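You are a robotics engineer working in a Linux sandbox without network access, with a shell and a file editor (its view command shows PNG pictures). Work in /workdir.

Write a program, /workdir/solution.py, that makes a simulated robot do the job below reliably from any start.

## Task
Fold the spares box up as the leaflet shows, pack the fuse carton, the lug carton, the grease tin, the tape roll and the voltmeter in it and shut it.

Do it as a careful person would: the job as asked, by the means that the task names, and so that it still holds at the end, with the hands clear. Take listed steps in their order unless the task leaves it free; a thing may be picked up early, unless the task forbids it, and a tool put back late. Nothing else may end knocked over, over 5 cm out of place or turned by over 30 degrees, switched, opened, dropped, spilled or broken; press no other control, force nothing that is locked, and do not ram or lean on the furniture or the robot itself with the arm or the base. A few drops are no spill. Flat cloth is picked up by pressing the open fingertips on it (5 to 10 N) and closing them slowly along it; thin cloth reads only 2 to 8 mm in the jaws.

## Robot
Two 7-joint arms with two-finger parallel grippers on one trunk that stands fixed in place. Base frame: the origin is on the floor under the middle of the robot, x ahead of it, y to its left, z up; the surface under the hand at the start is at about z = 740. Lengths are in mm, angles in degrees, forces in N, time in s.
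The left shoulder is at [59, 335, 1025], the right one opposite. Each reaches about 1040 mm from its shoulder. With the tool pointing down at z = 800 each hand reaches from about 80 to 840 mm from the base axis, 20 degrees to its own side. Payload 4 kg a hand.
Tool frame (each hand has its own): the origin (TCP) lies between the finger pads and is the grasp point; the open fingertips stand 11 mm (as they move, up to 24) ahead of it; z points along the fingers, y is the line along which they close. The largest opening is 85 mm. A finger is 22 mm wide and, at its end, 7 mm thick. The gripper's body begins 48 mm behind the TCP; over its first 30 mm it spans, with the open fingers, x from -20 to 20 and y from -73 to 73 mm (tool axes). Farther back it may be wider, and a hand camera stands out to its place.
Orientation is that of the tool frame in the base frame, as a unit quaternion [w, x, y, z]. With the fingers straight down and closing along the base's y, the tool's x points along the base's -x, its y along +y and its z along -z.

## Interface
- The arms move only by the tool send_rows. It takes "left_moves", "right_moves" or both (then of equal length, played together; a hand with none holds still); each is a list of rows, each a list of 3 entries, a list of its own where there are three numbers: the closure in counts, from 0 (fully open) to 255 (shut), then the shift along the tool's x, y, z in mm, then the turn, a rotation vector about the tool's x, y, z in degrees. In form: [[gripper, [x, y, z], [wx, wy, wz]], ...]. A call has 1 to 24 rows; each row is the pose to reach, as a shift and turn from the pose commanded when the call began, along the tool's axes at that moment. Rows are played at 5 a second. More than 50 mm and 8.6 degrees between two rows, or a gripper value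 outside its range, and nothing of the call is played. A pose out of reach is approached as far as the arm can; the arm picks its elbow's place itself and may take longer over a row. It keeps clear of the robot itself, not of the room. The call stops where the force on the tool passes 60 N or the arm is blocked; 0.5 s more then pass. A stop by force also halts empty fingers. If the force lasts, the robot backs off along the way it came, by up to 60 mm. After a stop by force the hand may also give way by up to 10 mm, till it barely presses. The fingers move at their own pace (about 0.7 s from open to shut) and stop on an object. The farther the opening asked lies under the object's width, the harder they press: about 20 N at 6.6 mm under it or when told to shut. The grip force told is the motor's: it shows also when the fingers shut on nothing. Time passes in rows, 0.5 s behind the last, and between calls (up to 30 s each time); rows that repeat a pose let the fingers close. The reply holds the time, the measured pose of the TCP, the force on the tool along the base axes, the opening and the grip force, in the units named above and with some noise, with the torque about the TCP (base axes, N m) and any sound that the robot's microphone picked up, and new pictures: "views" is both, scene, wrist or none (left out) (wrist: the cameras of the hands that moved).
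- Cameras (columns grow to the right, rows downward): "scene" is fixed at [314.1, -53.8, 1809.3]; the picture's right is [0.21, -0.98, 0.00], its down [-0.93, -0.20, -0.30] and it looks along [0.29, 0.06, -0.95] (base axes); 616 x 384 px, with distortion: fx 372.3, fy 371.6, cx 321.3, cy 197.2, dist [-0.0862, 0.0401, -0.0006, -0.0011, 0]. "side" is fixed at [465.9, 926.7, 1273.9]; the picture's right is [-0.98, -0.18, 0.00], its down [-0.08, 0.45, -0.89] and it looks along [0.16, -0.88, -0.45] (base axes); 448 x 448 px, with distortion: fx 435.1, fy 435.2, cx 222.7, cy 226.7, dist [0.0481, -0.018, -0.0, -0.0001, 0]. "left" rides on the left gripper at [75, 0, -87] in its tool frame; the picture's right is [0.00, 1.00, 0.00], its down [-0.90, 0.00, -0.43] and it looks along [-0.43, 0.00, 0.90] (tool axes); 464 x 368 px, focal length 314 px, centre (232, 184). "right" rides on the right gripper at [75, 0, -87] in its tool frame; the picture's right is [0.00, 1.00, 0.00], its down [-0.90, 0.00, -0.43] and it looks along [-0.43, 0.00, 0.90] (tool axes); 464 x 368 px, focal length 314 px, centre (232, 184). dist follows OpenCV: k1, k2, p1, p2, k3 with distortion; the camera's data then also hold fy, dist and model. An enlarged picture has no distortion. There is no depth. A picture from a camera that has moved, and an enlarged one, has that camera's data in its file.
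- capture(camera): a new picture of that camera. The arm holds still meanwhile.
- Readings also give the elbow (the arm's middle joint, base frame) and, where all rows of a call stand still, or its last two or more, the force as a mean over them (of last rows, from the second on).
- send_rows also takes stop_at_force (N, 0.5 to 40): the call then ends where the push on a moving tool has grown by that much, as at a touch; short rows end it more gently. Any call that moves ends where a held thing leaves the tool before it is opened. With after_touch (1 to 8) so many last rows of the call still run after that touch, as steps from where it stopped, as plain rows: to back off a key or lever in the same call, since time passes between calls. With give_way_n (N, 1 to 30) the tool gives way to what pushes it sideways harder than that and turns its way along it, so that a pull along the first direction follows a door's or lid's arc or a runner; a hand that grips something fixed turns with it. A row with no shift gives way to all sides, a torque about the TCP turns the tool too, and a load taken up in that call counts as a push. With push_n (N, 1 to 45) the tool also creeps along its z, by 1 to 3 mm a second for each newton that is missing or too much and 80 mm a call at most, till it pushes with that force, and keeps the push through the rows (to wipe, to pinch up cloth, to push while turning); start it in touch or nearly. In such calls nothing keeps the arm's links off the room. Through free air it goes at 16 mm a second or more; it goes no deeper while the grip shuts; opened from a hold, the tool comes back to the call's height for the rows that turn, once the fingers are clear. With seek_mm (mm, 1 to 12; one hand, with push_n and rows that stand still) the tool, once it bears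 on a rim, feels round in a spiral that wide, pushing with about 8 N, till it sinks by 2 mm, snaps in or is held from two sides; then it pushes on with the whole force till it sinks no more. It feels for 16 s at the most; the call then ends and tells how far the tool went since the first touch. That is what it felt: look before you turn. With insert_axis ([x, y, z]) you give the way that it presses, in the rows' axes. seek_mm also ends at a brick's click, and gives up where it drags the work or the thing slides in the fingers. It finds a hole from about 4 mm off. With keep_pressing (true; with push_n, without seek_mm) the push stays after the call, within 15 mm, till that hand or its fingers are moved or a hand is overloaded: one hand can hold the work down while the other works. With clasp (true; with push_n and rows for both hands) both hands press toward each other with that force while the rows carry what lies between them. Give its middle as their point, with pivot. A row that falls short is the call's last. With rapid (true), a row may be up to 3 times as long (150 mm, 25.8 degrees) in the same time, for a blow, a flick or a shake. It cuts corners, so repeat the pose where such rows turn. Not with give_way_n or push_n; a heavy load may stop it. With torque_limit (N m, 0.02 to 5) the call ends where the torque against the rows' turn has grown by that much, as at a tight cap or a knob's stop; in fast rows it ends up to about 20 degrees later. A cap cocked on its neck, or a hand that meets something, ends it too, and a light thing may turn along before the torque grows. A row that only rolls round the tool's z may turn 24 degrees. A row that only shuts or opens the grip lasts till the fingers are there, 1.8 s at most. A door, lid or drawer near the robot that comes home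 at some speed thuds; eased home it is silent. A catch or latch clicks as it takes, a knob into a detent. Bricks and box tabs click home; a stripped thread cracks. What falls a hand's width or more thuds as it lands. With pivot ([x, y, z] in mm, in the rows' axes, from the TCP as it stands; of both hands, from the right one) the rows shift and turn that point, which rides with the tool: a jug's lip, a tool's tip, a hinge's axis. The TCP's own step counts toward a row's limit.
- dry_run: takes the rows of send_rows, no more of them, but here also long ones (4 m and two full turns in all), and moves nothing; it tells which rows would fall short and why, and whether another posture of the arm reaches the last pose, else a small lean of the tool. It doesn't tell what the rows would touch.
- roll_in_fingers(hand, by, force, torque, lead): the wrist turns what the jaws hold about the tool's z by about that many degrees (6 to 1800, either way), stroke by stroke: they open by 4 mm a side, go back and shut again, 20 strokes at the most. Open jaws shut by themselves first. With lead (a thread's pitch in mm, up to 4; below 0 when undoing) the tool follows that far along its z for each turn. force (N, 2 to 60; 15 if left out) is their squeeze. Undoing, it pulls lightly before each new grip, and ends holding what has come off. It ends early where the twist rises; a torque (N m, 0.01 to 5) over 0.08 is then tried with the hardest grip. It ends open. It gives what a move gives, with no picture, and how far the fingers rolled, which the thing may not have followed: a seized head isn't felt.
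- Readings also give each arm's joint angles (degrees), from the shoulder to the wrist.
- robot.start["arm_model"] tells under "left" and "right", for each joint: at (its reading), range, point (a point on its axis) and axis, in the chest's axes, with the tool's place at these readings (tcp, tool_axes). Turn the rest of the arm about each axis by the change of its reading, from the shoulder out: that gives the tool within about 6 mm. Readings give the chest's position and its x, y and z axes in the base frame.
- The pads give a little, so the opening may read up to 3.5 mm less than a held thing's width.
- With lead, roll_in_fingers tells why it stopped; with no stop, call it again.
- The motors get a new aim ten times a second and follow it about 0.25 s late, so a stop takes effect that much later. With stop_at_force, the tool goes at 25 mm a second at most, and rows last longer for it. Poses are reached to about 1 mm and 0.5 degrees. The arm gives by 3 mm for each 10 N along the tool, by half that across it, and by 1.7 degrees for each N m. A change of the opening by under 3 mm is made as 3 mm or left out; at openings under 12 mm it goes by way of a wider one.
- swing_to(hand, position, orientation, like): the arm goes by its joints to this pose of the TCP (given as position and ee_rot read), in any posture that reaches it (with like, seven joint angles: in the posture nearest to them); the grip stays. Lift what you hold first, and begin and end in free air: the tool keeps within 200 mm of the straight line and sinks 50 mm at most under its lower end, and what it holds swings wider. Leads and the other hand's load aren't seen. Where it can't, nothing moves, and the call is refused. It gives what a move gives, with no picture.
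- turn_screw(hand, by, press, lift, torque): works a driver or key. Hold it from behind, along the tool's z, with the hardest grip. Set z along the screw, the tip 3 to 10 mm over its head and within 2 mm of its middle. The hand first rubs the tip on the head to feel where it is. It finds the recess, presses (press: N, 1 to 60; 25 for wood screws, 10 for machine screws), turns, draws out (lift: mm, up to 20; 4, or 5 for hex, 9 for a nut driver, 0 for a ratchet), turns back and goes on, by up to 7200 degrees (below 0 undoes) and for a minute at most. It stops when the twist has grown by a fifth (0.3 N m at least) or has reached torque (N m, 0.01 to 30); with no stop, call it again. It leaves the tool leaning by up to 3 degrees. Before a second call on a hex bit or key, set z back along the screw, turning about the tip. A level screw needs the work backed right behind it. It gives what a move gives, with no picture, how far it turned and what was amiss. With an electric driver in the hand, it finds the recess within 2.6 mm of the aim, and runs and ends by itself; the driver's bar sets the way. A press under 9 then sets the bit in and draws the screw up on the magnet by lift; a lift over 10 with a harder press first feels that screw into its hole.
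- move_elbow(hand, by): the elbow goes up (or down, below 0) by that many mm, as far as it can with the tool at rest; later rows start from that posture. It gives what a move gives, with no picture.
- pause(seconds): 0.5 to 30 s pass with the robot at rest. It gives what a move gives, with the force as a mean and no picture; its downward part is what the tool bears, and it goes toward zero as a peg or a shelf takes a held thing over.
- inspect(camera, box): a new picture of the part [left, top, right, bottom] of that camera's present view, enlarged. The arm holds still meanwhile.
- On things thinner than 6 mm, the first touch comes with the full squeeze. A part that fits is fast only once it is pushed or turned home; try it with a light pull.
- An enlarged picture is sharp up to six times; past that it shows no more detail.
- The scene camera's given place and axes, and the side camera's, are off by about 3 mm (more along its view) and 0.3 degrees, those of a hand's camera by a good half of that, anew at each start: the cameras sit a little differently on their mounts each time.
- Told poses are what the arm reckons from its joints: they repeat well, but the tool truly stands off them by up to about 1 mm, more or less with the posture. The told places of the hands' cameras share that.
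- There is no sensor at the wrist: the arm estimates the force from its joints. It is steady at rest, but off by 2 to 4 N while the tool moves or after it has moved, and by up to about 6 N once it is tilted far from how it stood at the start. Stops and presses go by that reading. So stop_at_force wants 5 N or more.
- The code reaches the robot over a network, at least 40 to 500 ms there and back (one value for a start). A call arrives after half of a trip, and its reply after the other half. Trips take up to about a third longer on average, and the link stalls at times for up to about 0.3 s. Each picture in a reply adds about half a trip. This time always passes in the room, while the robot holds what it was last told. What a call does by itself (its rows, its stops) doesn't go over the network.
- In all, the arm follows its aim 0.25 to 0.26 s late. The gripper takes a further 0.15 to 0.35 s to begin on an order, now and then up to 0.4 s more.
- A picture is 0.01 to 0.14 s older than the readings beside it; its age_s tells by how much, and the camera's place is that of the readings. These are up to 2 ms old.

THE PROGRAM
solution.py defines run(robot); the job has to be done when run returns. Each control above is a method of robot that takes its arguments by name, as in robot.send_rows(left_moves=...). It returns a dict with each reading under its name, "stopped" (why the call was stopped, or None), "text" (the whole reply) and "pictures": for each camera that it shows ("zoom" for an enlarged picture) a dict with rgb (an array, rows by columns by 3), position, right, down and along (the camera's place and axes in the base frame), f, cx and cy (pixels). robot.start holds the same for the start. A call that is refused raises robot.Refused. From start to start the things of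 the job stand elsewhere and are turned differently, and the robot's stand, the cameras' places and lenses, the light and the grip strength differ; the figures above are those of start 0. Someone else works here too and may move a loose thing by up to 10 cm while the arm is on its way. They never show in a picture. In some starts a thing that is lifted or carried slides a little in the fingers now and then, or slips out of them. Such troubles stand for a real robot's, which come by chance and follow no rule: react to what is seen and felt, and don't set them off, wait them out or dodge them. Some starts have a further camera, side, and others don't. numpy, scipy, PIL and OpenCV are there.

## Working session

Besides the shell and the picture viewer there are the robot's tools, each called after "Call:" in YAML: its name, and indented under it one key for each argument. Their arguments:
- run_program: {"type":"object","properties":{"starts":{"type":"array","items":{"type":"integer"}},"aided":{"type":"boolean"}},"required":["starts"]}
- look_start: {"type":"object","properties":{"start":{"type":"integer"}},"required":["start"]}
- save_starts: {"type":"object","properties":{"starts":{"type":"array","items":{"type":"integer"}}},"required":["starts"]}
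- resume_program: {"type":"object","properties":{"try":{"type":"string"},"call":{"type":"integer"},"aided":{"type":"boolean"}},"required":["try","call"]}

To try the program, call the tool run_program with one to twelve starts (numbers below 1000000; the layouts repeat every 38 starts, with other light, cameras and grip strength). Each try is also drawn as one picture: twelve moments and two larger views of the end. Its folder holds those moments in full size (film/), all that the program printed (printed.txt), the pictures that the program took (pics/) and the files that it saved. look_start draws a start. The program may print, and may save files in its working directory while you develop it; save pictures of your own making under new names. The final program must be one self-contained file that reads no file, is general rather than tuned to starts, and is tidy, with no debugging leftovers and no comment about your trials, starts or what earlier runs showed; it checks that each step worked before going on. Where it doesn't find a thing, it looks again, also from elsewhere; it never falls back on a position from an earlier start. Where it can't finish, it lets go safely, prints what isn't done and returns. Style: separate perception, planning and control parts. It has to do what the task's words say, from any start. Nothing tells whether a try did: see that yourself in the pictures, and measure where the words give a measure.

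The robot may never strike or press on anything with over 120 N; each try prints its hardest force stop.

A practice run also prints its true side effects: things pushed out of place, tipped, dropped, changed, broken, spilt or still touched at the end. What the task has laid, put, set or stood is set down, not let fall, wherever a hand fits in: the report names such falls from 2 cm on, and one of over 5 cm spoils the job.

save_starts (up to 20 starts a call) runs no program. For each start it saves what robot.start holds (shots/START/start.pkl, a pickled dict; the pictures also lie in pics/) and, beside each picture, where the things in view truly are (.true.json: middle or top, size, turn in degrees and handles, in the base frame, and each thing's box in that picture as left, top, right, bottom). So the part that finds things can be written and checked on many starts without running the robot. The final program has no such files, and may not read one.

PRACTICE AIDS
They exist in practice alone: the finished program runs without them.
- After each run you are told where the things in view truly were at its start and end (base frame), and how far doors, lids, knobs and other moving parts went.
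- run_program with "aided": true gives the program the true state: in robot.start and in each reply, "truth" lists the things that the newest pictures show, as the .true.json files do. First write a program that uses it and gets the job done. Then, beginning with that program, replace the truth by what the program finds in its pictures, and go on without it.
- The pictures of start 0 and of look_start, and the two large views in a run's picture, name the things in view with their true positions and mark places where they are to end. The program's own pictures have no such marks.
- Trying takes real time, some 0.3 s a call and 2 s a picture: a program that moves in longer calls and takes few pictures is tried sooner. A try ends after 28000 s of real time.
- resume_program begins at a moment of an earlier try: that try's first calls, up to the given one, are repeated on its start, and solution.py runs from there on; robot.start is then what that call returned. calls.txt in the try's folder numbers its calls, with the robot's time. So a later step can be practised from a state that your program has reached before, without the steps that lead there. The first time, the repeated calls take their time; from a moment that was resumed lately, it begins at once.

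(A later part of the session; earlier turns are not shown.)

```bash
cd /workdir; cat d3/job.py
```

```text
# ======================================================================== control: looking, sliding and carrying

POSTURE = vec(-9, 21, 0, 75, -25, 88, 101)      # joint angles for the first lookout with the elbow up
LOOKOUTS = [(250, 520), (420, 470), (310, 600), (170, 440)]     # aside and ahead of the robot
HOVER = 95                                      # height of the fingertips while a spare is looked at or carried
GRASP = 6                                       # height of the fingertips over the foot of a held spare


def lookout(s, number=0):
    aside, ahead = LOOKOUTS[number % len(LOOKOUTS)]
    return placed(vec(s * aside, ahead, 340), hand(s, INWARD, 25), grip=OPEN)


def take_posture(arms):
    """Bring both hands high over the table, cameras inward, elbows up and wrists the right way round."""
    hands, ways = Hands(arms, WORK), {}
    for s in NAME:
        here = hands.aim(s)
        here = here.shifted(0, 0, max(0, 240 - here.at(TIP)[2]))
        lean, heading = lean_and_heading(s, here.R)
        roll = min((INWARD - heading + k for k in (-360, 0, 360)), key=lambda roll: abs(arms.joints(s)[6] + roll - POSTURE[6]))
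        ways[s] = [Pose(here.p, rotation(lean) @ hand(s, heading + part), OPEN) for part in span(0, roll, 92)] + [lookout(s)]
    hands.go(ways)
    settle_posture(arms)


def settle_posture(arms):
    for s in NAME:
        if np.abs(arms.joints(s) - POSTURE).max() > 25:
            arms.swing(s, arms.aim[s], POSTURE)


def withdraw(arms):
    """Let go of whatever card is pinched and draw both hands back from the table."""
    hands = Hands(arms, WORK)
    hands.go({s: [hands.aim(s).gripping(closure(min(85, arms.opening(s) + 20))) if arms.opening(s) > 2 else hands.aim(s)]
              for s in NAME})
    back = {s: hands.aim(s) * Pose(-35 * UP, np.eye(3)) for s in NAME}
    hands.go({s: [back[s], back[s].shifted(0, 0, max(0, 130 - back[s].at(TIP)[2]))] for s in NAME})


def slide_blank(arms, first, last):
    """Hold the blank lightly between two fingers, by opposite edges, and slide it."""
    turn = wrap(last.yaw - first.yaw)
    quarter = rotation(UP * 90 * round((SQUARE - first.yaw - turn / 2) / 90))
    length = apart(first, last) + 2 * abs(turn)

    def at(s, t, gap, height=0.2):
        frame, outward = on_table(*between(first, last, t)), s * quarter @ X
        edge = max(HOLDS, key=lambda point: point @ outward)
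        R = frame.R.T @ in_reach(s, frame * placed(edge, quarter @ hand(s, INWARD))).R
        return WORK.inverse() * frame * grounded(touching(edge + gap * outward, outward, R), height)
    hands = Hands(arms, WORK)
    hands.reach({s: [at(s, 0, 9, height) for height in (30, 8)] for s in NAME}, 60)
    hands.go({s: [at(s, 0, gap) for gap in (9, 4, 0, -2.5)] + [at(s, t, -2.5) for t in span(0, 1, 15 / max(30, length))]
              + [at(s, 1, -2.5), at(s, 1, 3), at(s, 1, 9), at(s, 1, 9, 30)] for s in NAME})


class Carrier:
    """One hand that carries one spare."""

    def __init__(self, arms, eyes, s, name):
        self.arms, self.eyes, self.s, self.name = arms, eyes, s, name
        self.hands, self.spare = Hands(arms, WORK), SPARES[name]
        self.width = self.spare.width if self.spare.jaws else self.spare.length

    def over(self, spot, jaws, height, play):
        """The hand over a spot, with its fingertips at that height and its jaws that much wider than the spare."""
        pose = upright(self.s, spot.x, spot.y, height + tip_depth(self.width + max(play, 0)) - TIP[2], jaws)
        return WORK.inverse() * in_reach(self.s, pose).gripping(closure(self.width + play))

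    def go(self, *way):
        self.hands.go({self.s: way})

    def feel(self, pose):
        return self.arms.feel(self.s, WORK * pose)

    def grip(self, play):
        self.go(self.hands.aim(self.s).gripping(closure(self.width + play)))

    def rise(self):
        here = self.hands.aim(self.s)
        self.go(*(here.shifted(0, 0, t * (HOVER - here.at(TIP)[2])) for t in (0.17, 0.5, 1)))

    def holds(self):
        return abs(self.arms.opening(self.s) - self.width) < 4.5

    def take(self, jaws):
        """Pick the spare up, looking at it twice on the way down; tells whether it is held."""
        s, spot = self.s, self.eyes.spares[self.name]
        floor = self.eyes.floor(spot)
        play = 8 if floor else 14
        self.hands.reach({s: [self.over(spot, jaws, HOVER, play)], -s: [lookout(-s).shifted(-s * 50, 0, -100)]}, HOVER)
        for leeway, height in ((25, 55 if floor else 34), (8, floor + GRASP)):
            seen = self.eyes.look_at_spare(s, self.name, floor)
            if not seen or apart(seen, spot) > leeway:
                break
            jaws += 0 if self.spare.round else wrap(seen.yaw - spot.yaw, 180)
            spot = seen
            self.go(self.over(spot, jaws, min(self.hands.aim(s).at(TIP)[2], 55), play))
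            if self.feel(self.over(spot, jaws, height, play)) > 3:
                break
        else:
            self.grip(-9)
            if self.holds():
                self.rise()
                return self.holds()
            self.grip(play)
        self.rise()
        return False

    def put(self, goal, jaws):
        """Set the spare down at its goal, allowing for how it sits in the jaws; tells whether it is let go."""
        s, floor = self.s, self.eyes.floor(goal)
        self.hands.reach({s: [self.over(goal, jaws, 75, -9)]}, HOVER - 10)
        if not self.holds():
            return True
        seen = self.eyes.look_at_spare(s, self.name, 75 - GRASP)
        along = self.arms.aim[s].R[:2, 0]
        slid = np.subtract(seen[:2], goal[:2]) @ along if seen else 0
        if 3 < abs(slid) < 25:
            goal = Spot(*(goal[:2] - slid * along), goal.yaw)
        self.go(self.over(goal, jaws, 62 if floor else 30, -9))
        landed = self.feel(self.over(goal, jaws, floor + GRASP - 1, -9)) < 12
        if landed:
            self.grip(7)
        self.rise()
        return landed or not self.holds()


# ======================================================================== the job


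class Unfinished(Exception):
    """The job can't be carried on."""


def both(*parts):
    return [f'{NAME[s]} {part}' for s in NAME for part in parts]


class Job:
    def __init__(self, robot):
        self.arms = Arms(robot)
        self.eyes = Eyes(self.arms)

    @property
    def hands(self):
        return Hands(self.arms, on_table(*self.eyes.box))

    def angle(self, crease):
        return self.eyes.angles.get(crease, 0)

    def attempt(self, action, *arguments):
        """Carry out an action; if it is blocked, draw back, and leave it to the next look to judge."""
        try:
            return action(*arguments)
        except Blocked:
            withdraw(self.arms)

    # ---------------------------------------------------------------- looking

    def survey(self, wanted=()):
        """Look over the table, and again from elsewhere as long as the box or a wanted spare isn't found."""
        for number in range(len(LOOKOUTS) + 1):
            Hands(self.arms, WORK).reach({s: [lookout(s, number)] for s in NAME}, 110)
            if number == 0:
                settle_posture(self.arms)
            self.eyes.survey()
            missing = [name for name in wanted if name not in self.eyes.spares] + ['box'] * (not self.eyes.box)
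            if not missing:
                return
        raise Unfinished(f'the {missing[0]} is not found')

    def hover_over_box(self, y=60, height=190):
        self.hands.reach({s: [placed(vec(s * 100, y, height), hand(s, INWARD, 38))] for s in NAME}, 110)

    def overlook(self, *guesses, y=60, height=190):
        """Look down on the box from both sides, and measure its place and the creases that the guesses name."""
        for ahead, higher in ((0, 0), (-30, 70), (30, 30)):
            self.hover_over_box(y + ahead, height + higher)
            if min(self.arms.joints(s)[5] for s in NAME) < 0:
                self.survey()
                self.hover_over_box(y + ahead, height + higher)
            if self.eyes.look_at_box(*guesses):
                return
        raise Unfinished('the box is not seen well enough')

    # ---------------------------------------------------------------- moving things

    def carry(self, name, goal):
        """One try at bringing a spare to a goal; tells whether it is seen there."""
        eyes, origin = self.eyes, self.eyes.spares[name]
        s, pick, place = plan_grasp(name, eyes.spares, eyes.stand, eyes.box, goal, self.arms.aim)
        carrier = Carrier(self.arms, eyes, s, name)
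        if not carrier.take(pick):
            return False
        if not carrier.put(goal, place) and not carrier.put(origin, pick):
            raise Unfinished(f'the {name} could not be set down')
        seen = eyes.look_at_spare(s, name, eyes.floor(goal))
        return bool(seen) and apart(seen, goal) < 10

    def place_blank(self):
        """Slide the blank square in front of the robot, setting aside the spares that lie in its way."""
        eyes, route = self.eyes, []
        for _ in range(24):
            self.survey(SPARES)
            route = route or plan_route(eyes.box, eyes.spares, eyes.stand)[1:]
            here = eyes.box
            if len(route) > 1 and apart(here, route[0]) < 15 and abs(wrap(route[0].yaw - here.yaw)) < 5:
                route.pop(0)
            blockers, turn = in_the_way([here] + route, eyes.spares), abs(wrap(route[0].yaw - here.yaw))
            if blockers:
                self.attempt(self.carry, blockers[0], parking(blockers[0], eyes.spares, eyes.stand, [here] + route))
            elif apart(here, route[0]) > 15 or turn > 5:
                self.attempt(slide_blank, self.arms, here, between(here, route[0], 1 / np.ceil(max(turn, 1) / 45)))
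            else:
                return
        raise Unfinished('the blank could not be brought into place')

    def pack(self):
        packed = []
        for _ in range(16):
            left = [name for name in SPARES if name not in packed]
            if not left:
                self.overlook({})
                packed = self.eyes.look_into_box()
                if len(packed) == len(SPARES):
                    return
                continue
            name, box = left[0], self.eyes.box
            if name not in self.eyes.spares:
                self.survey([name])
            goal = Spot(*on_table(*box).at([*SPARES[name].place, 0])[:2], box.yaw + SPARES[name].yaw)
            if self.attempt(self.carry, name, goal):
                packed.append(name)
            else:
                self.overlook({})
        raise Unfinished('not all the spares are in the box')

    # ---------------------------------------------------------------- folding

    def fold_sides(self):
        """Start the crease of each side by tilting the blank about it, then fold both up."""
        sides = {s: NAME[s] + ' side' for s in NAME}
        self.hover_over_box()
        self.eyes.calibrate()
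        self.overlook(dict.fromkeys(sides.values(), 0))
        flat = dict(self.eyes.angles)
        for _ in range(8):
            started = [s for s in NAME if self.angle(sides[s]) - flat[sides[s]] >= 7]
            left = [s for s in NAME if self.angle(sides[s]) < 68]
            if not left:
                return
            expected = {side: self.angle(side) for side in sides.values()}
            if not started:
                self.attempt(tilt_by_edge, self.hands)
            elif len(started) == 1:
                self.attempt(tilt_by_side, self.hands, started[0])
            else:
                for s in left:
                    self.attempt(fold_side, self.hands, s)
                expected = {**dict.fromkeys(sides.values(), 84), **dict.fromkeys(both('front ear', 'back ear'), -12)}
            self.overlook(expected)
        raise Unfinished('the sides are not folded up')

    def fold_ears(self):
        for s in NAME:
            ears = {-1: NAME[s] + ' front ear', 1: NAME[s] + ' back ear'}
            for _ in range(3):
                for end in [end for end in ears if self.angle(ears[end]) < 65]:
                    self.attempt(fold_ear, self.hands, s, end)
                self.overlook({NAME[s] + ' side': 80, **dict.fromkeys(ears.values(), 88)})
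                if min(map(self.angle, ears.values())) >= 65:
                    break
            else:
                raise Unfinished(f'the {NAME[s]} ears are not folded in')

    def lock_front_wall(self):
        """Roll the front wall over the ears till its tabs click home and it stays upright by itself."""
        locked = {'front wall': 89, 'wall top': 82, 'inner wall': 97, **dict.fromkeys(both('side'), 89)}
        for _ in range(3):
            self.attempt(make_front_wall, self.hands, self.angle('front wall') > 30)
            self.overlook(locked)
            if self.angle('front wall') > 75:
                return
        raise Unfinished('the front wall is not locked')

    def fold_lid(self):
        """Fold the lid's flap and both of its wings in."""
        for part, usual, least in [('lid flap', 59, 35)] + [(wing, 87, 65) for wing in both('lid wing')]:
            for _ in range(3):
                if part == 'lid flap':
                    self.attempt(fold_flap, self.hands)
                else:
                    self.attempt(fold_wing, self.hands, LEFT if 'left' in part else RIGHT, self.angle('back wall'))
                self.overlook({part: usual, 'back wall': 17}, y=130)
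                if self.angle(part) >= least:
                    break
            else:
                raise Unfinished(f'the {part} is not folded')

    def shut(self):
        states = [dict(zip(('back wall', 'lid', 'lid flap'), angles))
                  for angles in ((88, 93, 85), (82, 63, 65), (45, 30, 70), (10, 15, 70))]
        for _ in range(3):
            if self.angle('back wall') + self.angle('lid') < 135:
                self.attempt(lower_lid, self.hands, self.angle('back wall'), self.angle('lid'))
            self.attempt(tuck_flap, self.hands)
            self.overlook(*states, height=225)
            if self.angle('back wall') + self.angle('lid') > 172:
                return
        raise Unfinished('the lid is not shut')

    def begin(self):
        self.eyes.survey(self.arms.robot.start['pictures'])
        take_posture(self.arms)


def run(robot):
    job = Job(robot)
    steps = [('look round', job.begin), ('make room', job.place_blank), ('fold the sides', job.fold_sides),
             ('fold the ears', job.fold_ears), ('lock the front wall', job.lock_front_wall),
             ('fold the flap and the wings', job.fold_lid), ('pack the spares', job.pack), ('shut the lid', job.shut)]
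    for number, (_, step) in enumerate(steps):
        try:
            step()
        except (Blocked, Unfinished, robot.Refused) as reason:
            print(f'Stopped: {reason}. Not done:', ', '.join(name for name, _ in steps[number:]))
            with contextlib.suppress(Blocked, robot.Refused):
                withdraw(job.arms)
            return
    print('The box is folded, packed and shut.')
```

```bash
cd /workdir; cat d3/see.py
```

```text
# ======================================================================== perception

# The left finger's outline in its hand's picture, shut and fully open.
FINGER = {0: [(234, 203), (210, 203), (192, 226), (184, 280), (118, 280), (-10, 352), (-10, 380), (234, 380)],
          85: [(128, 222), (94, 222), (66, 246), (34, 282), (-10, 300), (-10, 352), (-10, 380), (106, 380)]}
# The shut pads and fingers in their camera's frame, as outlines at one distance.
SHUT_FINGERS = [symmetric([(5.5, 11.8), (6.5, 30)]), symmetric([(10.4, 16.8), (13, 19.3), (15, 30)])]
FINGER_DISTANCE = 125


def ramp(value, doubtful, sure):
    return np.clip((value - doubtful) / (sure - doubtful), -1, 1)


def disc(size):
    return cv2.getStructuringElement(cv2.MORPH_ELLIPSE, (size, size))


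class View:
    """A picture with its camera, and for each kind of thing the evidence of each pixel, from -1 to 1."""

    def __init__(self, picture, opening=None, mount=(0, 0, 0), hidden=()):
        rgb, self.f = picture['rgb'], picture['f']
        self.centre = vec(picture['cx'], picture['cy']) - 0.5
        self.camera = Pose(picture['position'], np.column_stack([picture[k] for k in ('right', 'down', 'along')]))
        self.camera.p = self.camera.at(mount)
        if 'dist' in picture:
            given, wanted = (np.array([[self.f, 0, self.centre[0]], [0, fy, self.centre[1]], [0, 0, 1]])
                             for fy in (picture['fy'], self.f))
            rgb = cv2.undistort(rgb, given, vec(*picture['dist']), None, wanted)
        self.shape = rgb.shape[:2]
        self.clear = 1 - self.silhouette(hidden)
        if opening is not None:
            finger = FINGER[0] + np.subtract(FINGER[85], FINGER[0]) * np.clip(opening / 85, 0, 1)
            for outline in (finger, finger * (-1, 1) + (rgb.shape[1], 0)):
                cv2.fillPoly(self.clear, [np.int32(outline)], 0)
        warm, green, light = self.colours(rgb)
        self.tones = np.dstack([light, np.hypot(warm, green)])
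        brown = (abs(green - 0.03) < 0.15) * (warm > -0.3)
        tint = warm + 0.16 * np.clip(light / 0.35, -1, 0)       # card in shade is warmer than a brown floor
        card = ramp(tint, 0.19, 0.29) * brown
        self.evidence = {kind: np.float32(evidence * self.clear) for kind, evidence in {
            'card': card,
            'card edge': cv2.dilate(0.3 * card + 0.7 * self.contrast(tint.clip(0, 0.4) * brown), disc(3)),
            'fuse carton': np.minimum(ramp(green, 0.17, 0.24), ramp(warm, 0.35, 0.5)),
            'lug carton': np.minimum(ramp(warm, -0.3, -0.45), ramp(green, 0.15, 0.05)),
            'grease tin': np.minimum(ramp(green, 0.2, 0.3), ramp(warm, 0.2, 0.1)),
            'tape roll': np.minimum(ramp(green, -0.25, -0.35), ramp(warm, 0.35, 0.5))}.items()}

    def colours(self, rgb):
        """Colours are judged against the grey table, which takes out the light and the camera's cast."""
        r, g, b = cv2.split(np.log(cv2.GaussianBlur(np.float32(rgb), (0, 0), 0.8) + 8))
        warm, green, light = r - b, g - (r + b) / 2, (r + g + b) / 3
        grey = (self.clear > 0) & (abs(warm) < 0.22) & (abs(green) < 0.12) & (light > 4)
        return [tone - (np.median(tone[grey]) if grey.sum() > 200 else usual)
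                for tone, usual in ((warm, 0), (green, 0), (light, 4.6))]

    def contrast(self, tone):
        around, weight = (cv2.GaussianBlur(np.float32(layer * self.clear), (0, 0), 7) for layer in (tone, 1))
        return ramp(tone - around / (weight + 0.001), 0, 0.08)

    def pixels(self, points):
        local = (points - self.camera.p) @ self.camera.R
        return self.centre + self.f * local[..., :2] / np.maximum(local[..., 2:], 20)

    def on_plane(self, pixels, height):
        rays = np.column_stack([(pixels - self.centre) / self.f, np.ones(len(pixels))]) @ self.camera.R.T
        return self.camera.p + rays * (TABLE + height - self.camera.p[2]) / np.minimum(rays[:, 2:], -0.05)

    def sample(self, evidence, points):
        column, row = np.moveaxis(np.rint(self.pixels(points)).astype(int) + 1, -1, 0)
        framed = np.pad(evidence, 1)
        return framed[row.clip(0, framed.shape[0] - 1), column.clip(0, framed.shape[1] - 1)]

    def silhouette(self, solids):
        """The pixels that convex solids cover; each is given by its corners."""
        mask = np.zeros(self.shape, np.uint8)
        for corners in solids:
            cv2.fillConvexPoly(mask, cv2.convexHull(np.int32(self.pixels(corners) * 16)), 1, shift=4)
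        return mask


def covered(sights, solids):
    """The evidence within the solids' silhouettes; a sight is a view with one of its maps of evidence."""
    return sum(cv2.sumElems(cv2.copyTo(evidence, view.silhouette(solids)))[0] for view, evidence in sights)


def agreement(sights, solids):
    """How well the evidence bears out both sides of the solids' outline, from -1 to 1."""
    total, count = 0, 60
    for view, evidence in sights:
        mask = view.silhouette(solids)
        band = (cv2.morphologyEx(mask, cv2.MORPH_GRADIENT, disc(11)) * view.clear) > 0
        total, count = total + (evidence * (2.0 * mask - 1))[band].sum(), count + band.sum()
    return total / count


def climb(score, values, units, first=8):
    """Pattern search for the values with the highest score."""
    values, step = np.array(values, float), first
    best = score(values)
    while step > 0.2:
        before = values
        for move in np.diag(units) * step:
            for trial in (values + move, values - move):
                result = score(trial)
                if result > best:
                    values, best = trial, result
                    break
        if values is before:
            step /= 2
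        elif (result := score(2 * values - before)) > best:
            values, best = 2 * values - before, result
    return values


def search(sights, points, weights, xs, ys, yaws):
    """For each yaw, the best score and spot on a grid for a pattern of weighted points."""
    places = np.array([(x, y, TABLE) for x in xs for y in ys])
    results = []
    for yaw in yaws:
        world = places[:, None] + points @ rotation(UP * yaw).T
        scores = sum(view.sample(evidence, world) for view, evidence in sights) @ weights
        results.append((scores.max(), Spot(*places[scores.argmax(), :2], yaw)))
    return sorted(results, reverse=True)


def pattern(outlines, step, margin):
    """Points of a plane in and round the outlines, with weights that add up to 1 within and to -1 without."""
    corners = np.concatenate(outlines, dtype=float)
    grid = np.array(list(itertools.product(*(np.arange(low - margin, high + margin, step)
                                             for low, high in zip(corners.min(axis=0), corners.max(axis=0))))))
    depth = np.array([max(cv2.pointPolygonTest(np.float32(outline), tuple(point), True) for outline in outlines)
                      for point in grid])
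    within, without = depth >= 0, (depth < 0) & (depth > -margin)
    return grid[within | without], (within / within.sum() - without / without.sum())[within | without]


def prism(outline, *heights):
    return np.array([(x, y, z) for z in heights for x, y in outline])


HAND = prism([(x, y) for x in (-40, 95) for y in (-70, 70)], -200, 24)
SLABS = {name: prism(panel.outline, 0, CARD) for name, panel in PANELS.items()}


def box_solids(spot, angles):
    frame = on_table(*spot)
    return [(frame * pose).at(SLABS[name]) for name, pose in folded(angles).items()]


def mount_error(view):
    """How far a hand's camera stands off its told place, in its own axes, by its shut fingers against the card."""
    evidence = -view.evidence['card']
    evidence[240:] = 0

    def score(shift):
        return covered([(view, evidence)], [view.camera.at(prism(outline - shift, FINGER_DISTANCE)) for outline in SHUT_FINGERS])
    shift = climb(score, [0, 0], [0.5, 0.5], 4)
    return vec(*shift, 0) * (np.abs(shift).max() < 5)


def fit_box(views, spot, angles, free=()):
    """The box's spot and the angles of the free creases, sought near the given ones, and how well they fit."""
    areas, edges = ([(view, view.evidence[kind]) for view in views] for kind in ('card', 'card edge'))
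    expected = np.array([angles.get(name, 0) for name in free], float)

    def state(values):
        return Spot(*values[:3]), {**angles, **dict(zip(free, values[3:]))}

    def score(values, sights=areas):
        if np.any(np.abs(values[3:] - 40) > 65):
            return -np.inf
        return covered(sights, box_solids(*state(values))) - 5 * np.abs(values[3:] - expected).sum()
    units = [1, 1, 0.4] + [1] * len(free)
    values = climb(score, [*spot, *expected], units)
    for k in list(range(3, len(values))) * 2:
        values = max([values] + [np.r_[values[:k], angle, values[k + 1:]] for angle in range(-15, 106, 15)], key=score)
    values = climb(lambda values: score(values, edges), climb(score, values, units, 4), units, 2)
    return *state(values), agreement(areas, box_solids(*state(values)))


def find_blank(views, close_views):
    """The flat blank, wherever it lies and however it is turned."""
    points, weights = pattern([panel.outline for panel in PANELS.values()], 32, 40)
    sights = [(view, cv2.blur(view.evidence['card'], (9, 9))) for view in views]
    found = search(sights, prism(points, 0), weights, range(250, 900, 25), range(-450, 451, 25), range(0, 360, 10))
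    best = found[0][1]
    reverse = next(spot for _, spot in found if abs(wrap(spot.yaw - best.yaw)) > 135)
    spot = max((fit_box(views, spot, {}) for spot in (best, reverse)), key=lambda fit: fit[2])[0]
    spot, _, quality = fit_box(close_views, spot, {})
    return spot if quality > 0.35 else None


def find_box(views, spot, angles, free):
    """The partly folded box anywhere round a spot."""
    frame = on_table(0, 0, 0).inverse()
    outlines = [cv2.convexHull(np.float32(frame.at(solid)[:, :2]))[:, 0] for solid in box_solids(Spot(0, 0, 0), angles)]
    points, weights = pattern(outlines, 20, 30)
    sights = [(view, cv2.blur(view.evidence['card'], (9, 9))) for view in views]
    near = np.arange(-150, 151, 15)
    _, spot = search(sights, prism(points, 15), weights, spot.x + near, spot.y + near, spot.yaw + near / 3)[0]
    return fit_box(views, spot, angles, free)


def find_stand(views, box_parts):
    """The leaflet's stand, by the drawings on its sheet."""
    flat, weights = pattern(DRAWINGS, 12, 16)
    points = np.column_stack([flat[:, 0], -sin(SHEET_LEAN) * flat[:, 1], cos(SHEET_LEAN) * flat[:, 1]])
    sights = [(view, cv2.blur(view.evidence['card'] * (1 - view.silhouette(box_parts)), (3, 3))) for view in views]
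    _, spot = search(sights, points, weights, range(520, 950, 16), range(-700, 500, 16), range(45, 136, 9))[0]
    near = np.arange(-24, 25, 4)
    score, spot = search(sights, points, weights, spot.x + near, spot.y + near, spot.yaw + near / 2)[0]
    return spot if score > 0.8 else None


def spare_solid(name, spot, floor):
    """What shows in a spare's colour: its body, but of the tin only the label."""
    spare = SPARES[name]
    outline = strip(spare.length / 2, -spare.width / 2, spare.width / 2)
    label = name == 'grease tin'
    if spare.round:
        outline = [(spare.length / 2 - 2 * label) * vec(cos(a), sin(a)) for a in range(0, 360, 15)]
    return on_table(*spot).at(prism(outline, floor + label * spare.height, floor + spare.height))


def patches(view, mask, height, mode=cv2.RETR_EXTERNAL):
    """The outlines in a mask, each with its spot, length and width if it lies at that height."""
    for contour in cv2.findContours(np.uint8(mask), mode, cv2.CHAIN_APPROX_NONE)[0]:
        if len(contour) >= 20:
            (x, y), sizes, turn = cv2.minAreaRect(np.float32(view.on_plane(contour[:, 0], height)[:, :2]))
            yield contour, Spot(x, y, turn + 90 * (sizes[1] > sizes[0])), max(sizes), min(sizes)


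def fits_by_colour(view, name, floor):
    """Fits of a spare's shape to the patches of its colour that have about its size."""
    spare, evidence = SPARES[name], view.evidence[name]
    mask = cv2.morphologyEx(np.uint8(evidence > 0), cv2.MORPH_CLOSE, np.ones((3, 3), np.uint8))
    for contour, spot, length, width in patches(view, mask, floor + 0.7 * spare.height):
        if 0.35 < length * width / (spare.length * spare.width) < 2.6:
            core = cv2.erode(cv2.fillConvexPoly(0 * mask, cv2.convexHull(contour), 1), np.ones((3, 3), np.uint8))
            sights = [(view, np.where(core, np.float32(1), evidence))]
            spot = Spot(*climb(lambda values: covered(sights, [spare_solid(name, values, floor)]),
                               spot, [1, 1, 0 if spare.round else 2], 2))
            yield agreement(sights, [spare_solid(name, spot, floor)]), spot


def fits_by_face(view, floor):
    """Fits of the voltmeter's face to the pale patches that have about the size of its display."""
    height = floor + SPARES['voltmeter'].height
    x, y = (grid.ravel() for grid in np.mgrid[-26:26.1:1.3, -16.5:16.6:1.1])
    shades = sum(shade * (1 + ramp(np.minimum(half - abs(x), np.minimum(y - low, high - y)), 0, 1.5))
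                 for half, low, high, shade in VOLTMETER_FACE)
    points = np.column_stack([x, y, np.full_like(x, height)])

    def likeness(spot):
        pixels = np.float32(view.pixels(on_table(*spot).at(points)))
        light, colour = cv2.remap(view.tones, pixels[None], None, cv2.INTER_LINEAR)[0].T
        contrast = np.mean((light - light.mean()) * (shades - shades.mean())) / shades.std()
        return contrast / np.sqrt(light.var() + 0.01) - np.mean(np.maximum(colour - 0.3, 0))
    spots = []
    for level in np.arange(-0.9, 0.5, 0.15):
        for _, spot, length, width in patches(view, (view.tones[..., 0] > level) & view.clear, height, cv2.RETR_LIST):
            if 34 < length < 56 and 12 < width < 32:
                spots += [Spot(*on_table(*spot).at([0, -3 * side, 0])[:2], spot.yaw + 90 - 90 * side) for side in (-1, 1)]
    for spot in sorted(spots, key=likeness)[-2:]:
        spot = Spot(*climb(likeness, spot, [1, 1, 2], 2))
        yield likeness(spot) - 0.15, spot


def find_spare(view, name, floor=0):
    """How sure the view is of a spare that stands at that height, from 0 to 1, and its spot."""
    fits = fits_by_face(view, floor) if name == 'voltmeter' else fits_by_colour(view, name, floor)
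    return max(((quality * (0.6 + 0.4 * view.sample(view.clear, spare_solid(name, spot, floor)).mean()), spot)
                for quality, spot in fits), default=(0, Spot(0, 0, 0)))


def apart(a, b):
    return np.hypot(a.x - b.x, a.y - b.y)


def within(box, spot, margin=0):
    """Whether a spot lies over the box's base, at least that far from its creases."""
    x, y, _ = on_table(*box).inverse().at([spot.x, spot.y, TABLE])
    return abs(x) < SIDE - margin and abs(y) < END - margin


class Eyes:
    """What is known of the things on the table, kept up to date from the cameras."""

    def __init__(self, arms):
        self.arms, self.mounts = arms, {s: np.zeros(3) for s in NAME}
        self.box, self.angles, self.spares, self.stand = None, {}, {}, None

    def view(self, s, picture=None):
        return View(picture or self.arms.picture(NAME[s]), self.arms.opening(s), self.mounts[s])

    def floor(self, spot):
        return CARD if self.box and within(self.box, spot) else 0

    def survey(self, pictures=None):
        """Look over the whole table for the stand, the spares and, while it is flat, the blank."""
        pictures = pictures or {camera: self.arms.picture(camera) for camera in ('left', 'right', 'scene')}
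        close = [self.view(s, pictures[NAME[s]]) for s in NAME]
        views = close + [View(pictures['scene'], hidden=[self.arms.measured(s).at(HAND) for s in NAME])]
        if not self.angles:
            self.box = find_blank(views, close)
        if self.box and not self.stand:
            self.stand = find_stand(views, box_solids(self.box, self.angles))
        for name in SPARES:
            sightings = [(quality + 0.1 * (view in close), spot) for view in views
                         for quality, spot in [find_spare(view, name)] if quality > 0.55 and self.plausible(spot)]
            if sightings:
                self.spares[name] = max(sightings)[1]

    def plausible(self, spot):
        return 170 < spot.x < 950 and abs(spot.y) < 650 and from_stand(self.stand, vec(spot.x, spot.y, TABLE)) > 0

    def calibrate(self):
        """Correct the places of the hands' cameras; the shut fingers have to show against the flat blank."""
        self.mounts = {s: mount_error(View(self.arms.picture(NAME[s]))) for s in NAME}

    def look_at_box(self, *guesses):
        """Measure the box's spot and the creases that the guesses name; tells whether it is seen well."""
        views = [self.view(s) for s in NAME]
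        for seek in (fit_box, find_box):
            fits = [seek(views, self.box, {**self.angles, **guess}, list(guess)) for guess in guesses]
            spot, angles, quality = max(fits, key=lambda fit: fit[2])
            if quality > 0.42:
                self.box, self.angles = spot, angles
                return True
        return False

    def look_at_spare(self, s, name, floor):
        """The spot of a spare as one hand sees it from close by; what isn't seen is forgotten."""
        quality, spot = find_spare(self.view(s), name, floor)
        self.spares.pop(name, None)
        if quality > 0.3:
            self.spares[name] = spot
        return self.spares.get(name)

    def look_into_box(self):
        """The spares that lie in the box."""
        views = [self.view(s) for s in NAME]
        sightings = {name: max(find_spare(view, name, CARD) for view in views) for name in SPARES}
        return [name for name, (quality, spot) in sightings.items() if quality > 0.3 and within(self.box, spot, 15)]
```

```bash
cd /workdir; cat d3/plan.py d3/dbg.py d3/dbg2.py d3/res.py d3/r1.py
```

```text
# ======================================================================== planning: the table

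WORK = on_table(0, 0, SQUARE)   # the base frame with the directions of a box that lies square
SHOULDER = {LEFT: vec(60, 335, 1025), RIGHT: vec(60, -335, 1025)}
WRIST = vec(0, 0, -310)         # the wrist's middle in the tool's frame
REACH = 705                     # the farthest that the wrist should go from its shoulder

HOLDS = [vec(-147.3, 55, 0), vec(147.3, 55, 0), vec(0, -170.3, 0), vec(0, 295.7, 0)]    # where the blank is held
BLANK = [strip(148, -131, 125), strip(104, -174, 296), strip(135, 125, 252), strip(178, 42, 68), strip(13, -201, 326)]
FINGER_ROOM = BLANK + [strip(215, -20, 20), strip(180, 130, 205), strip(75, -205, 0)]
WALLS = [strip(SIDE, -END, 9 - END), strip(SIDE, END - 6, END)] + [[(s * SIDE, -END), (s * (SIDE - 3), END)] for s in NAME]
HAND_ROOM = BLANK + [strip(212, 0, 170), strip(170, 0, 200)]


def distance(rectangles, spot, points):
    """From each of the points to the nearest of the rectangles, which are given in the spot's own frame."""
    local = on_table(*spot).inverse().at(points)[..., :2]
    nearest = np.inf
    for corners in rectangles:
        beyond = np.maximum(np.min(corners, axis=0) - local, local - np.max(corners, axis=0))
        nearest = np.minimum(nearest, np.linalg.norm(np.maximum(beyond, 0), axis=-1) + np.minimum(beyond.max(axis=-1), 0))
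    return nearest


def rim_points(rectangles, spot):
    corners = np.array(rectangles, float)
    points = np.concatenate([corners + t * (np.roll(corners, 1, axis=1) - corners) for t in np.arange(0, 1, 0.125)])
    return on_table(*spot).at(np.pad(points.reshape(-1, 2), ((0, 0), (0, 1))))


def footprint(name):
    spare = SPARES[name]
    shrink = 0.88 if spare.round else 1
    return [strip(shrink * spare.length / 2, -shrink * spare.width / 2, shrink * spare.width / 2)]


def from_stand(stand, points):
    """Distance from the stand, whose spot is the right end of its front edge, with x along that edge."""
    return distance([[(0, 0), (STAND[0], -STAND[1])]], stand, points) if stand else np.full(np.shape(points)[:-1], np.inf)


def between(first, last, t):
    """The blank part of the way from one spot to another, turning about its middle."""
    a, b = (on_table(*spot).at(MIDDLE) for spot in (first, last))
    yaw = first.yaw + t * wrap(last.yaw - first.yaw)
    x, y, _ = a + t * (b - a) - rotation(UP * yaw) @ MIDDLE
    return Spot(x, y, yaw)


def sweep(route):
    """The spots that the blank passes along a route."""
    spots = []
    for a, b in zip(route, route[1:]):
        length = apart(a, b) + 4 * abs(wrap(b.yaw - a.yaw))
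        spots += [between(a, b, t) for t in span(0, 1, 40 / max(length, 40))]
    return spots


def room_left(route, points):
    """How far the points stay from the blank on its route, and from the fingers' room at its end."""
    gaps = [distance(BLANK, spot, points) for spot in sweep(route)]
    return np.min(gaps + [distance(FINGER_ROOM, route[-1], points)], axis=0)


def in_the_way(route, spares):
    names = list(spares)
    points = np.array([rim_points(footprint(name), spares[name]) for name in names])
    return [name for name, gap in zip(names, room_left(route, points).min(axis=1)) if gap < 8]


def plan_route(blank, spares, stand):
    """Where the blank is to be folded, and its way there: clear of the stand and, if it can be, of the spares."""
    def squeeze(shape, spot, margin):
        return max(0, margin - from_stand(stand, rim_points(shape, spot)).min())

    def cost(route):
        goal = route[-1]
        margin = min(15, from_stand(stand, rim_points(BLANK, blank)).min())
        return (squeeze(HAND_ROOM, goal, 15) + max(squeeze(BLANK, spot, margin) for spot in sweep(route))
                + 4 * len(in_the_way(route, spares)) + 3 * len(route) + 0.01 * apart(goal, blank)
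                + ((goal.y + 60) / 45) ** 2 + ((goal.x - 495) / 12) ** 2)
    goals = [Spot(x, y, SQUARE) for x in (485, 495, 505) for y in range(-170, -29, 10)]
    goals = sorted(goals, key=lambda goal: cost([blank, goal]))[:3]
    routes = [[blank, goal] for goal in goals]
    for goal, t, dx, dy in itertools.product(goals[:1], (0, 0.5, 1), (-80, -40, 0, 40), (-100, -50, 0, 50)):
        via = between(blank, goal, 0.5)
        via = between(via, Spot(via.x, via.y, blank.yaw + t * wrap(goal.yaw - blank.yaw)), 1)
        routes.append([blank, Spot(via.x + dx, via.y + dy, via.yaw), goal])
    return min(routes, key=cost)


def parking(name, spares, stand, route, limit=720):
    """The nearest free spot for a spare, no nearer to the table's front edge than things are known to lie."""
    spot = spares[name]
    front = min([other.x for other in spares.values()] + [route[0].x - 30])
    grid = np.array([(x, y, TABLE) for x in np.arange(front, limit, 10) for y in np.arange(-480, 441, 10)])
    room = [room_left(route, grid) - 55, from_stand(stand, grid) - 85]
    room += [np.hypot(grid[:, 0] - other.x, grid[:, 1] - other.y) - 110 for key, other in spares.items() if key != name]
    cost = np.hypot(grid[:, 0] - spot.x, grid[:, 1] - spot.y) - 20 * np.minimum(0, room).sum(axis=0)
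    return Spot(*grid[cost.argmin(), :2], spot.yaw)


def stretch(s, pose):
    return np.linalg.norm(pose.at(WRIST) - SHOULDER[s])


def in_reach(s, pose):
    """The pose, leaned about the fingertips toward its shoulder as far as the reach asks."""
    axis = np.cross(UP, SHOULDER[s] - pose.p)
    for lean in range(0, 40, 2):
        leaned = hinged(pose.at(TIP), axis / np.linalg.norm(axis), lean) * pose
        if stretch(s, leaned) < REACH:
            break
    return leaned


def upright(s, x, y, height, jaws):
    """The upright hand with the jaws along that direction of the base frame."""
    return placed(vec(x, y, TABLE + height), rotation(UP * jaws) @ np.column_stack([Y, X, -UP]))


def finger_room(name, jaws, spares, stand, box):
    """The gap between the open fingers round a spare and whatever lies near it."""
    spot, reach = spares[name], SPARES[name].length / 2 + 21
    points = rim_points([strip(reach, -12, 12)], Spot(spot.x, spot.y, jaws))
    gaps = [distance(footprint(key), other, points).min() for key, other in spares.items() if key != name]
    return min(gaps + [from_stand(stand, points).min() - 10, distance(WALLS, box, points).min(), 25])


def plan_grasp(name, spares, stand, box, goal, present):
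    """The hand and the jaws' directions at the spare and at its goal; `present` has the hands' poses."""
    spare, spot = SPARES[name], spares[name]
    options = []
    for s, first, last in itertools.product(NAME, range(0, 360, 15 if spare.round else 180), (0, 180)):
        pick, place = spot.yaw + spare.jaws + first, goal.yaw + spare.jaws + last
        poses = upright(s, spot.x, spot.y, 100, pick), upright(s, goal.x, goal.y, 100, place)
        headings = [lean_and_heading(s, WORK.R.T @ pose.R)[1] for pose in (present[s], *poses)]
        camera = from_stand(stand, poses[0].at(95 * X))
        cost = (max(stretch(s, pose) for pose in poses) + 0.5 * stretch(s, poses[0])
                + 0.1 * np.abs(np.diff(headings)).sum() + 5 * sum(max(0, abs(h - 30) - 110) for h in headings[1:])
                - 5 * finger_room(name, pick, spares, stand, box) + 5 * max(0, 10 - camera))
        options.append((cost, s, pick, place))
    return min(options)[1:]


import pickle, time
np.set_printoptions(precision=1, suppress=True, linewidth=200)
D = dict(n=0, truth={}, looks=0, log=open('log.txt', 'w'), t0=time.time(), aims={})
def note(*a):
    line = ' '.join(re.sub(r'np\.float64\(([^)]*)\)', r'\1', re.sub(r'(\d\.\d)\d+', r'\1', str(x))) for x in a)
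    print(line, file=D['log'], flush=True)
def ang(T):
    return ' '.join(f"{''.join(w[0] for w in t['name'][11:].split())}={t['now']:.0f}" for t in T if 'now' in t and abs(t['now']) > 1.4) + ''.join(f" B{t['centre'][0]:.0f},{t['centre'][1]:.0f},{t['centre'][2]:.0f}/{t['yaw']:.0f}/{t['tilt']}" for t in T if t['name'] == 'spares box')
def remember(r):
    for t in r.get('truth') or []: D['truth'][t['name']] = t
_call, _picture, _send = Arms.call, Arms.picture, Arms.send
def _logged(arms, control, **kw):
    _call(arms, control, **kw); r = arms.reply; D['n'] += 1; remember(r)
    t = D['truth'].get('spares box'); B = on_table(*t['centre'][:2], t['yaw']) if t else D.get('frame', Pose([0, 0, 740], np.eye(3)))
    out = f"#{D['n']} {r['time_s']:.0f}s {control[:5]}"
    for s in NAME:
        m = B.inverse() * arms.measured(s); F = B.R.T @ arms.force(s)
        out += f" {NAME[s][0].upper()}({','.join(f'{v:.0f}' for v in m.at([0,0,23.6]))}) F({','.join(f'{v:.0f}' for v in F)})" + (f" op{arms.opening(s):.0f}" if 1 < arms.opening(s) < 84 else '') + ' j' + ','.join(f'{v:.0f}' for v in arms.joints(s)[[2, 4, 5, 6]])
    extra = [l[:170] for l in r['text'].split('\n') if l and not l.startswith(('left_', 'right_', 'time_s', 'chest', 'left joints', 'right joints', 'stopped in', 'stops so', 'all rows', 'played', 'done', 'truth'))]
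    line = ' '.join([out, ang(r.get('truth') or []), (r['stopped'] or '')[:140], *extra])
    print(line, file=D['log'], flush=True)
    if r['stopped'] or 'out of reach' in r['text']: print(line)
def _shot(arms, camera):
    r = arms.robot.capture(camera=camera); D['n'] += 1; remember(r); D['last'] = r
    return r['pictures'][camera]
Arms.call, Arms.picture = _logged, _shot

# ---- development logging
def _tr():
    T = D['truth']; t = T.get('spares box')
    return T, (t and Spot(*t['centre'][:2], t['yaw']))
_short = lambda k: ''.join(w[0] for w in k.split())
_pic = Arms.picture
def _keep(arms, camera):
    p = _pic(arms, camera); D.setdefault('pics', {})[camera] = p; return p
Arms.picture = _keep
def _wrap_eyes(name):
    f = getattr(Eyes, name)
    def g(e, *a):
        prior = dict(box=e.box and tuple(e.box), angles=dict(e.angles), spares={k: tuple(v) for k, v in e.spares.items()})
        D['pics'] = {}; t0 = time.process_time(); D['q'] = []; r = f(e, *a); T, tb = _tr(); A = e.arms; D['looks'] += 1
        args = a if name != 'survey' else ()
        pickle.dump(dict(kind=name, args=args, pictures=D['pics'], truth=dict(T), prior=prior, call=D['n'], mounts=e.mounts, hands={s: (A.measured(s).p, A.measured(s).R, A.opening(s)) for s in NAME}), open(f"look{D['looks']:02d}.pkl", 'wb'))
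        out = [f"look{D['looks']} #{D['n']} {A.reply['time_s']:.0f}s/{time.time() - D['t0']:.0f} {name}"]
        def err(p, k):
            t = T.get(k); return f"({p.x:.0f},{p.y:.0f},{p.yaw:.0f})" + (f"e({p.x - t['centre'][0]:.0f},{p.y - t['centre'][1]:.0f},{wrap(p.yaw - t['yaw'], 180) * (k not in SPARES or not SPARES[k].round):.0f})" if t else '')
        if name in ('survey', 'look_at_box'): out.append('B' + (err(e.box, 'spares box') if e.box else '-'))
        if name == 'survey': out += [k[0] + err(p, k) for k, p in e.spares.items()] + ['S' + str(e.stand and np.round(e.stand))]
        if name == 'look_at_box': out += [r, 'q%d' % (100 * D['q'][-1])] + [f"{_short(k)}={e.angles.get(k, -99):.0f}" + (f"/{T['spares box ' + k]['now']:.0f}" if 'spares box ' + k in T else '') for k in a[0]]
        if name == 'look_at_spare': out += [NAME[a[0]], a[1], a[2], r and err(r, a[1]), 'q%d' % (100 * D['q'][-1]), 'op', A.opening(a[0])]
        if name == 'look_into_box': out += [r, ' '.join('%d' % (100 * q) for q in D['q'])]
        if name == 'calibrate': out += [e.mounts]
        note(*out, f'clicks={A.clicks}' if name == 'look_at_box' else '', f'[{time.process_time() - t0:.1f}]'); return r
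    setattr(Eyes, name, g)
for _n in ('survey', 'calibrate', 'look_at_box', 'look_at_spare', 'look_into_box'): _wrap_eyes(_n)
def _tap(name, pick=None):
    f = globals()[name]
    def g(*a, **k):
        if pick is None: note('>', name, *[x for x in a if isinstance(x, (int, float, str, Spot))])
        r = f(*a, **k)
        if pick is not None: D['q'].append(r[pick])
        elif r is not None: note('  =', r)
        return r
    globals()[name] = g
_tap('fit_box', 2); _tap('find_spare', 0)
for _n in 'plan_route plan_grasp parking slide_blank withdraw tilt_by_edge tilt_by_side fold_side fold_ear roll_front_wall squeeze_front_wall press_tabs fold_flap fold_wing lower_lid tuck_flap'.split(): _tap(_n)

def resumed(robot, dx=0, dy=0, dyaw=0):
    job = Job(robot); remember(robot.start)
    for c in ('left', 'right', 'scene'): job.arms.picture(c)
    T, tb = _tr(); e = job.eyes
    e.box = Spot(tb.x + dx, tb.y + dy, tb.yaw + dyaw); e.angles = {k[11:]: t['now'] for k, t in T.items() if 'now' in t}
    e.spares = {k: Spot(*T[k]['centre'][:2], T[k]['yaw']) for k in SPARES if k in T}
    job.arms.aim = {s: p.gripping(SHUT if job.arms.opening(s) < 2 else p.grip) for s, p in job.arms.aim.items()}
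    return job

def run(robot):
    job = resumed(robot, dx=-2)
    job.eyes.angles.update({'back wall': 90, 'lid': 57})
    job.shut()
```

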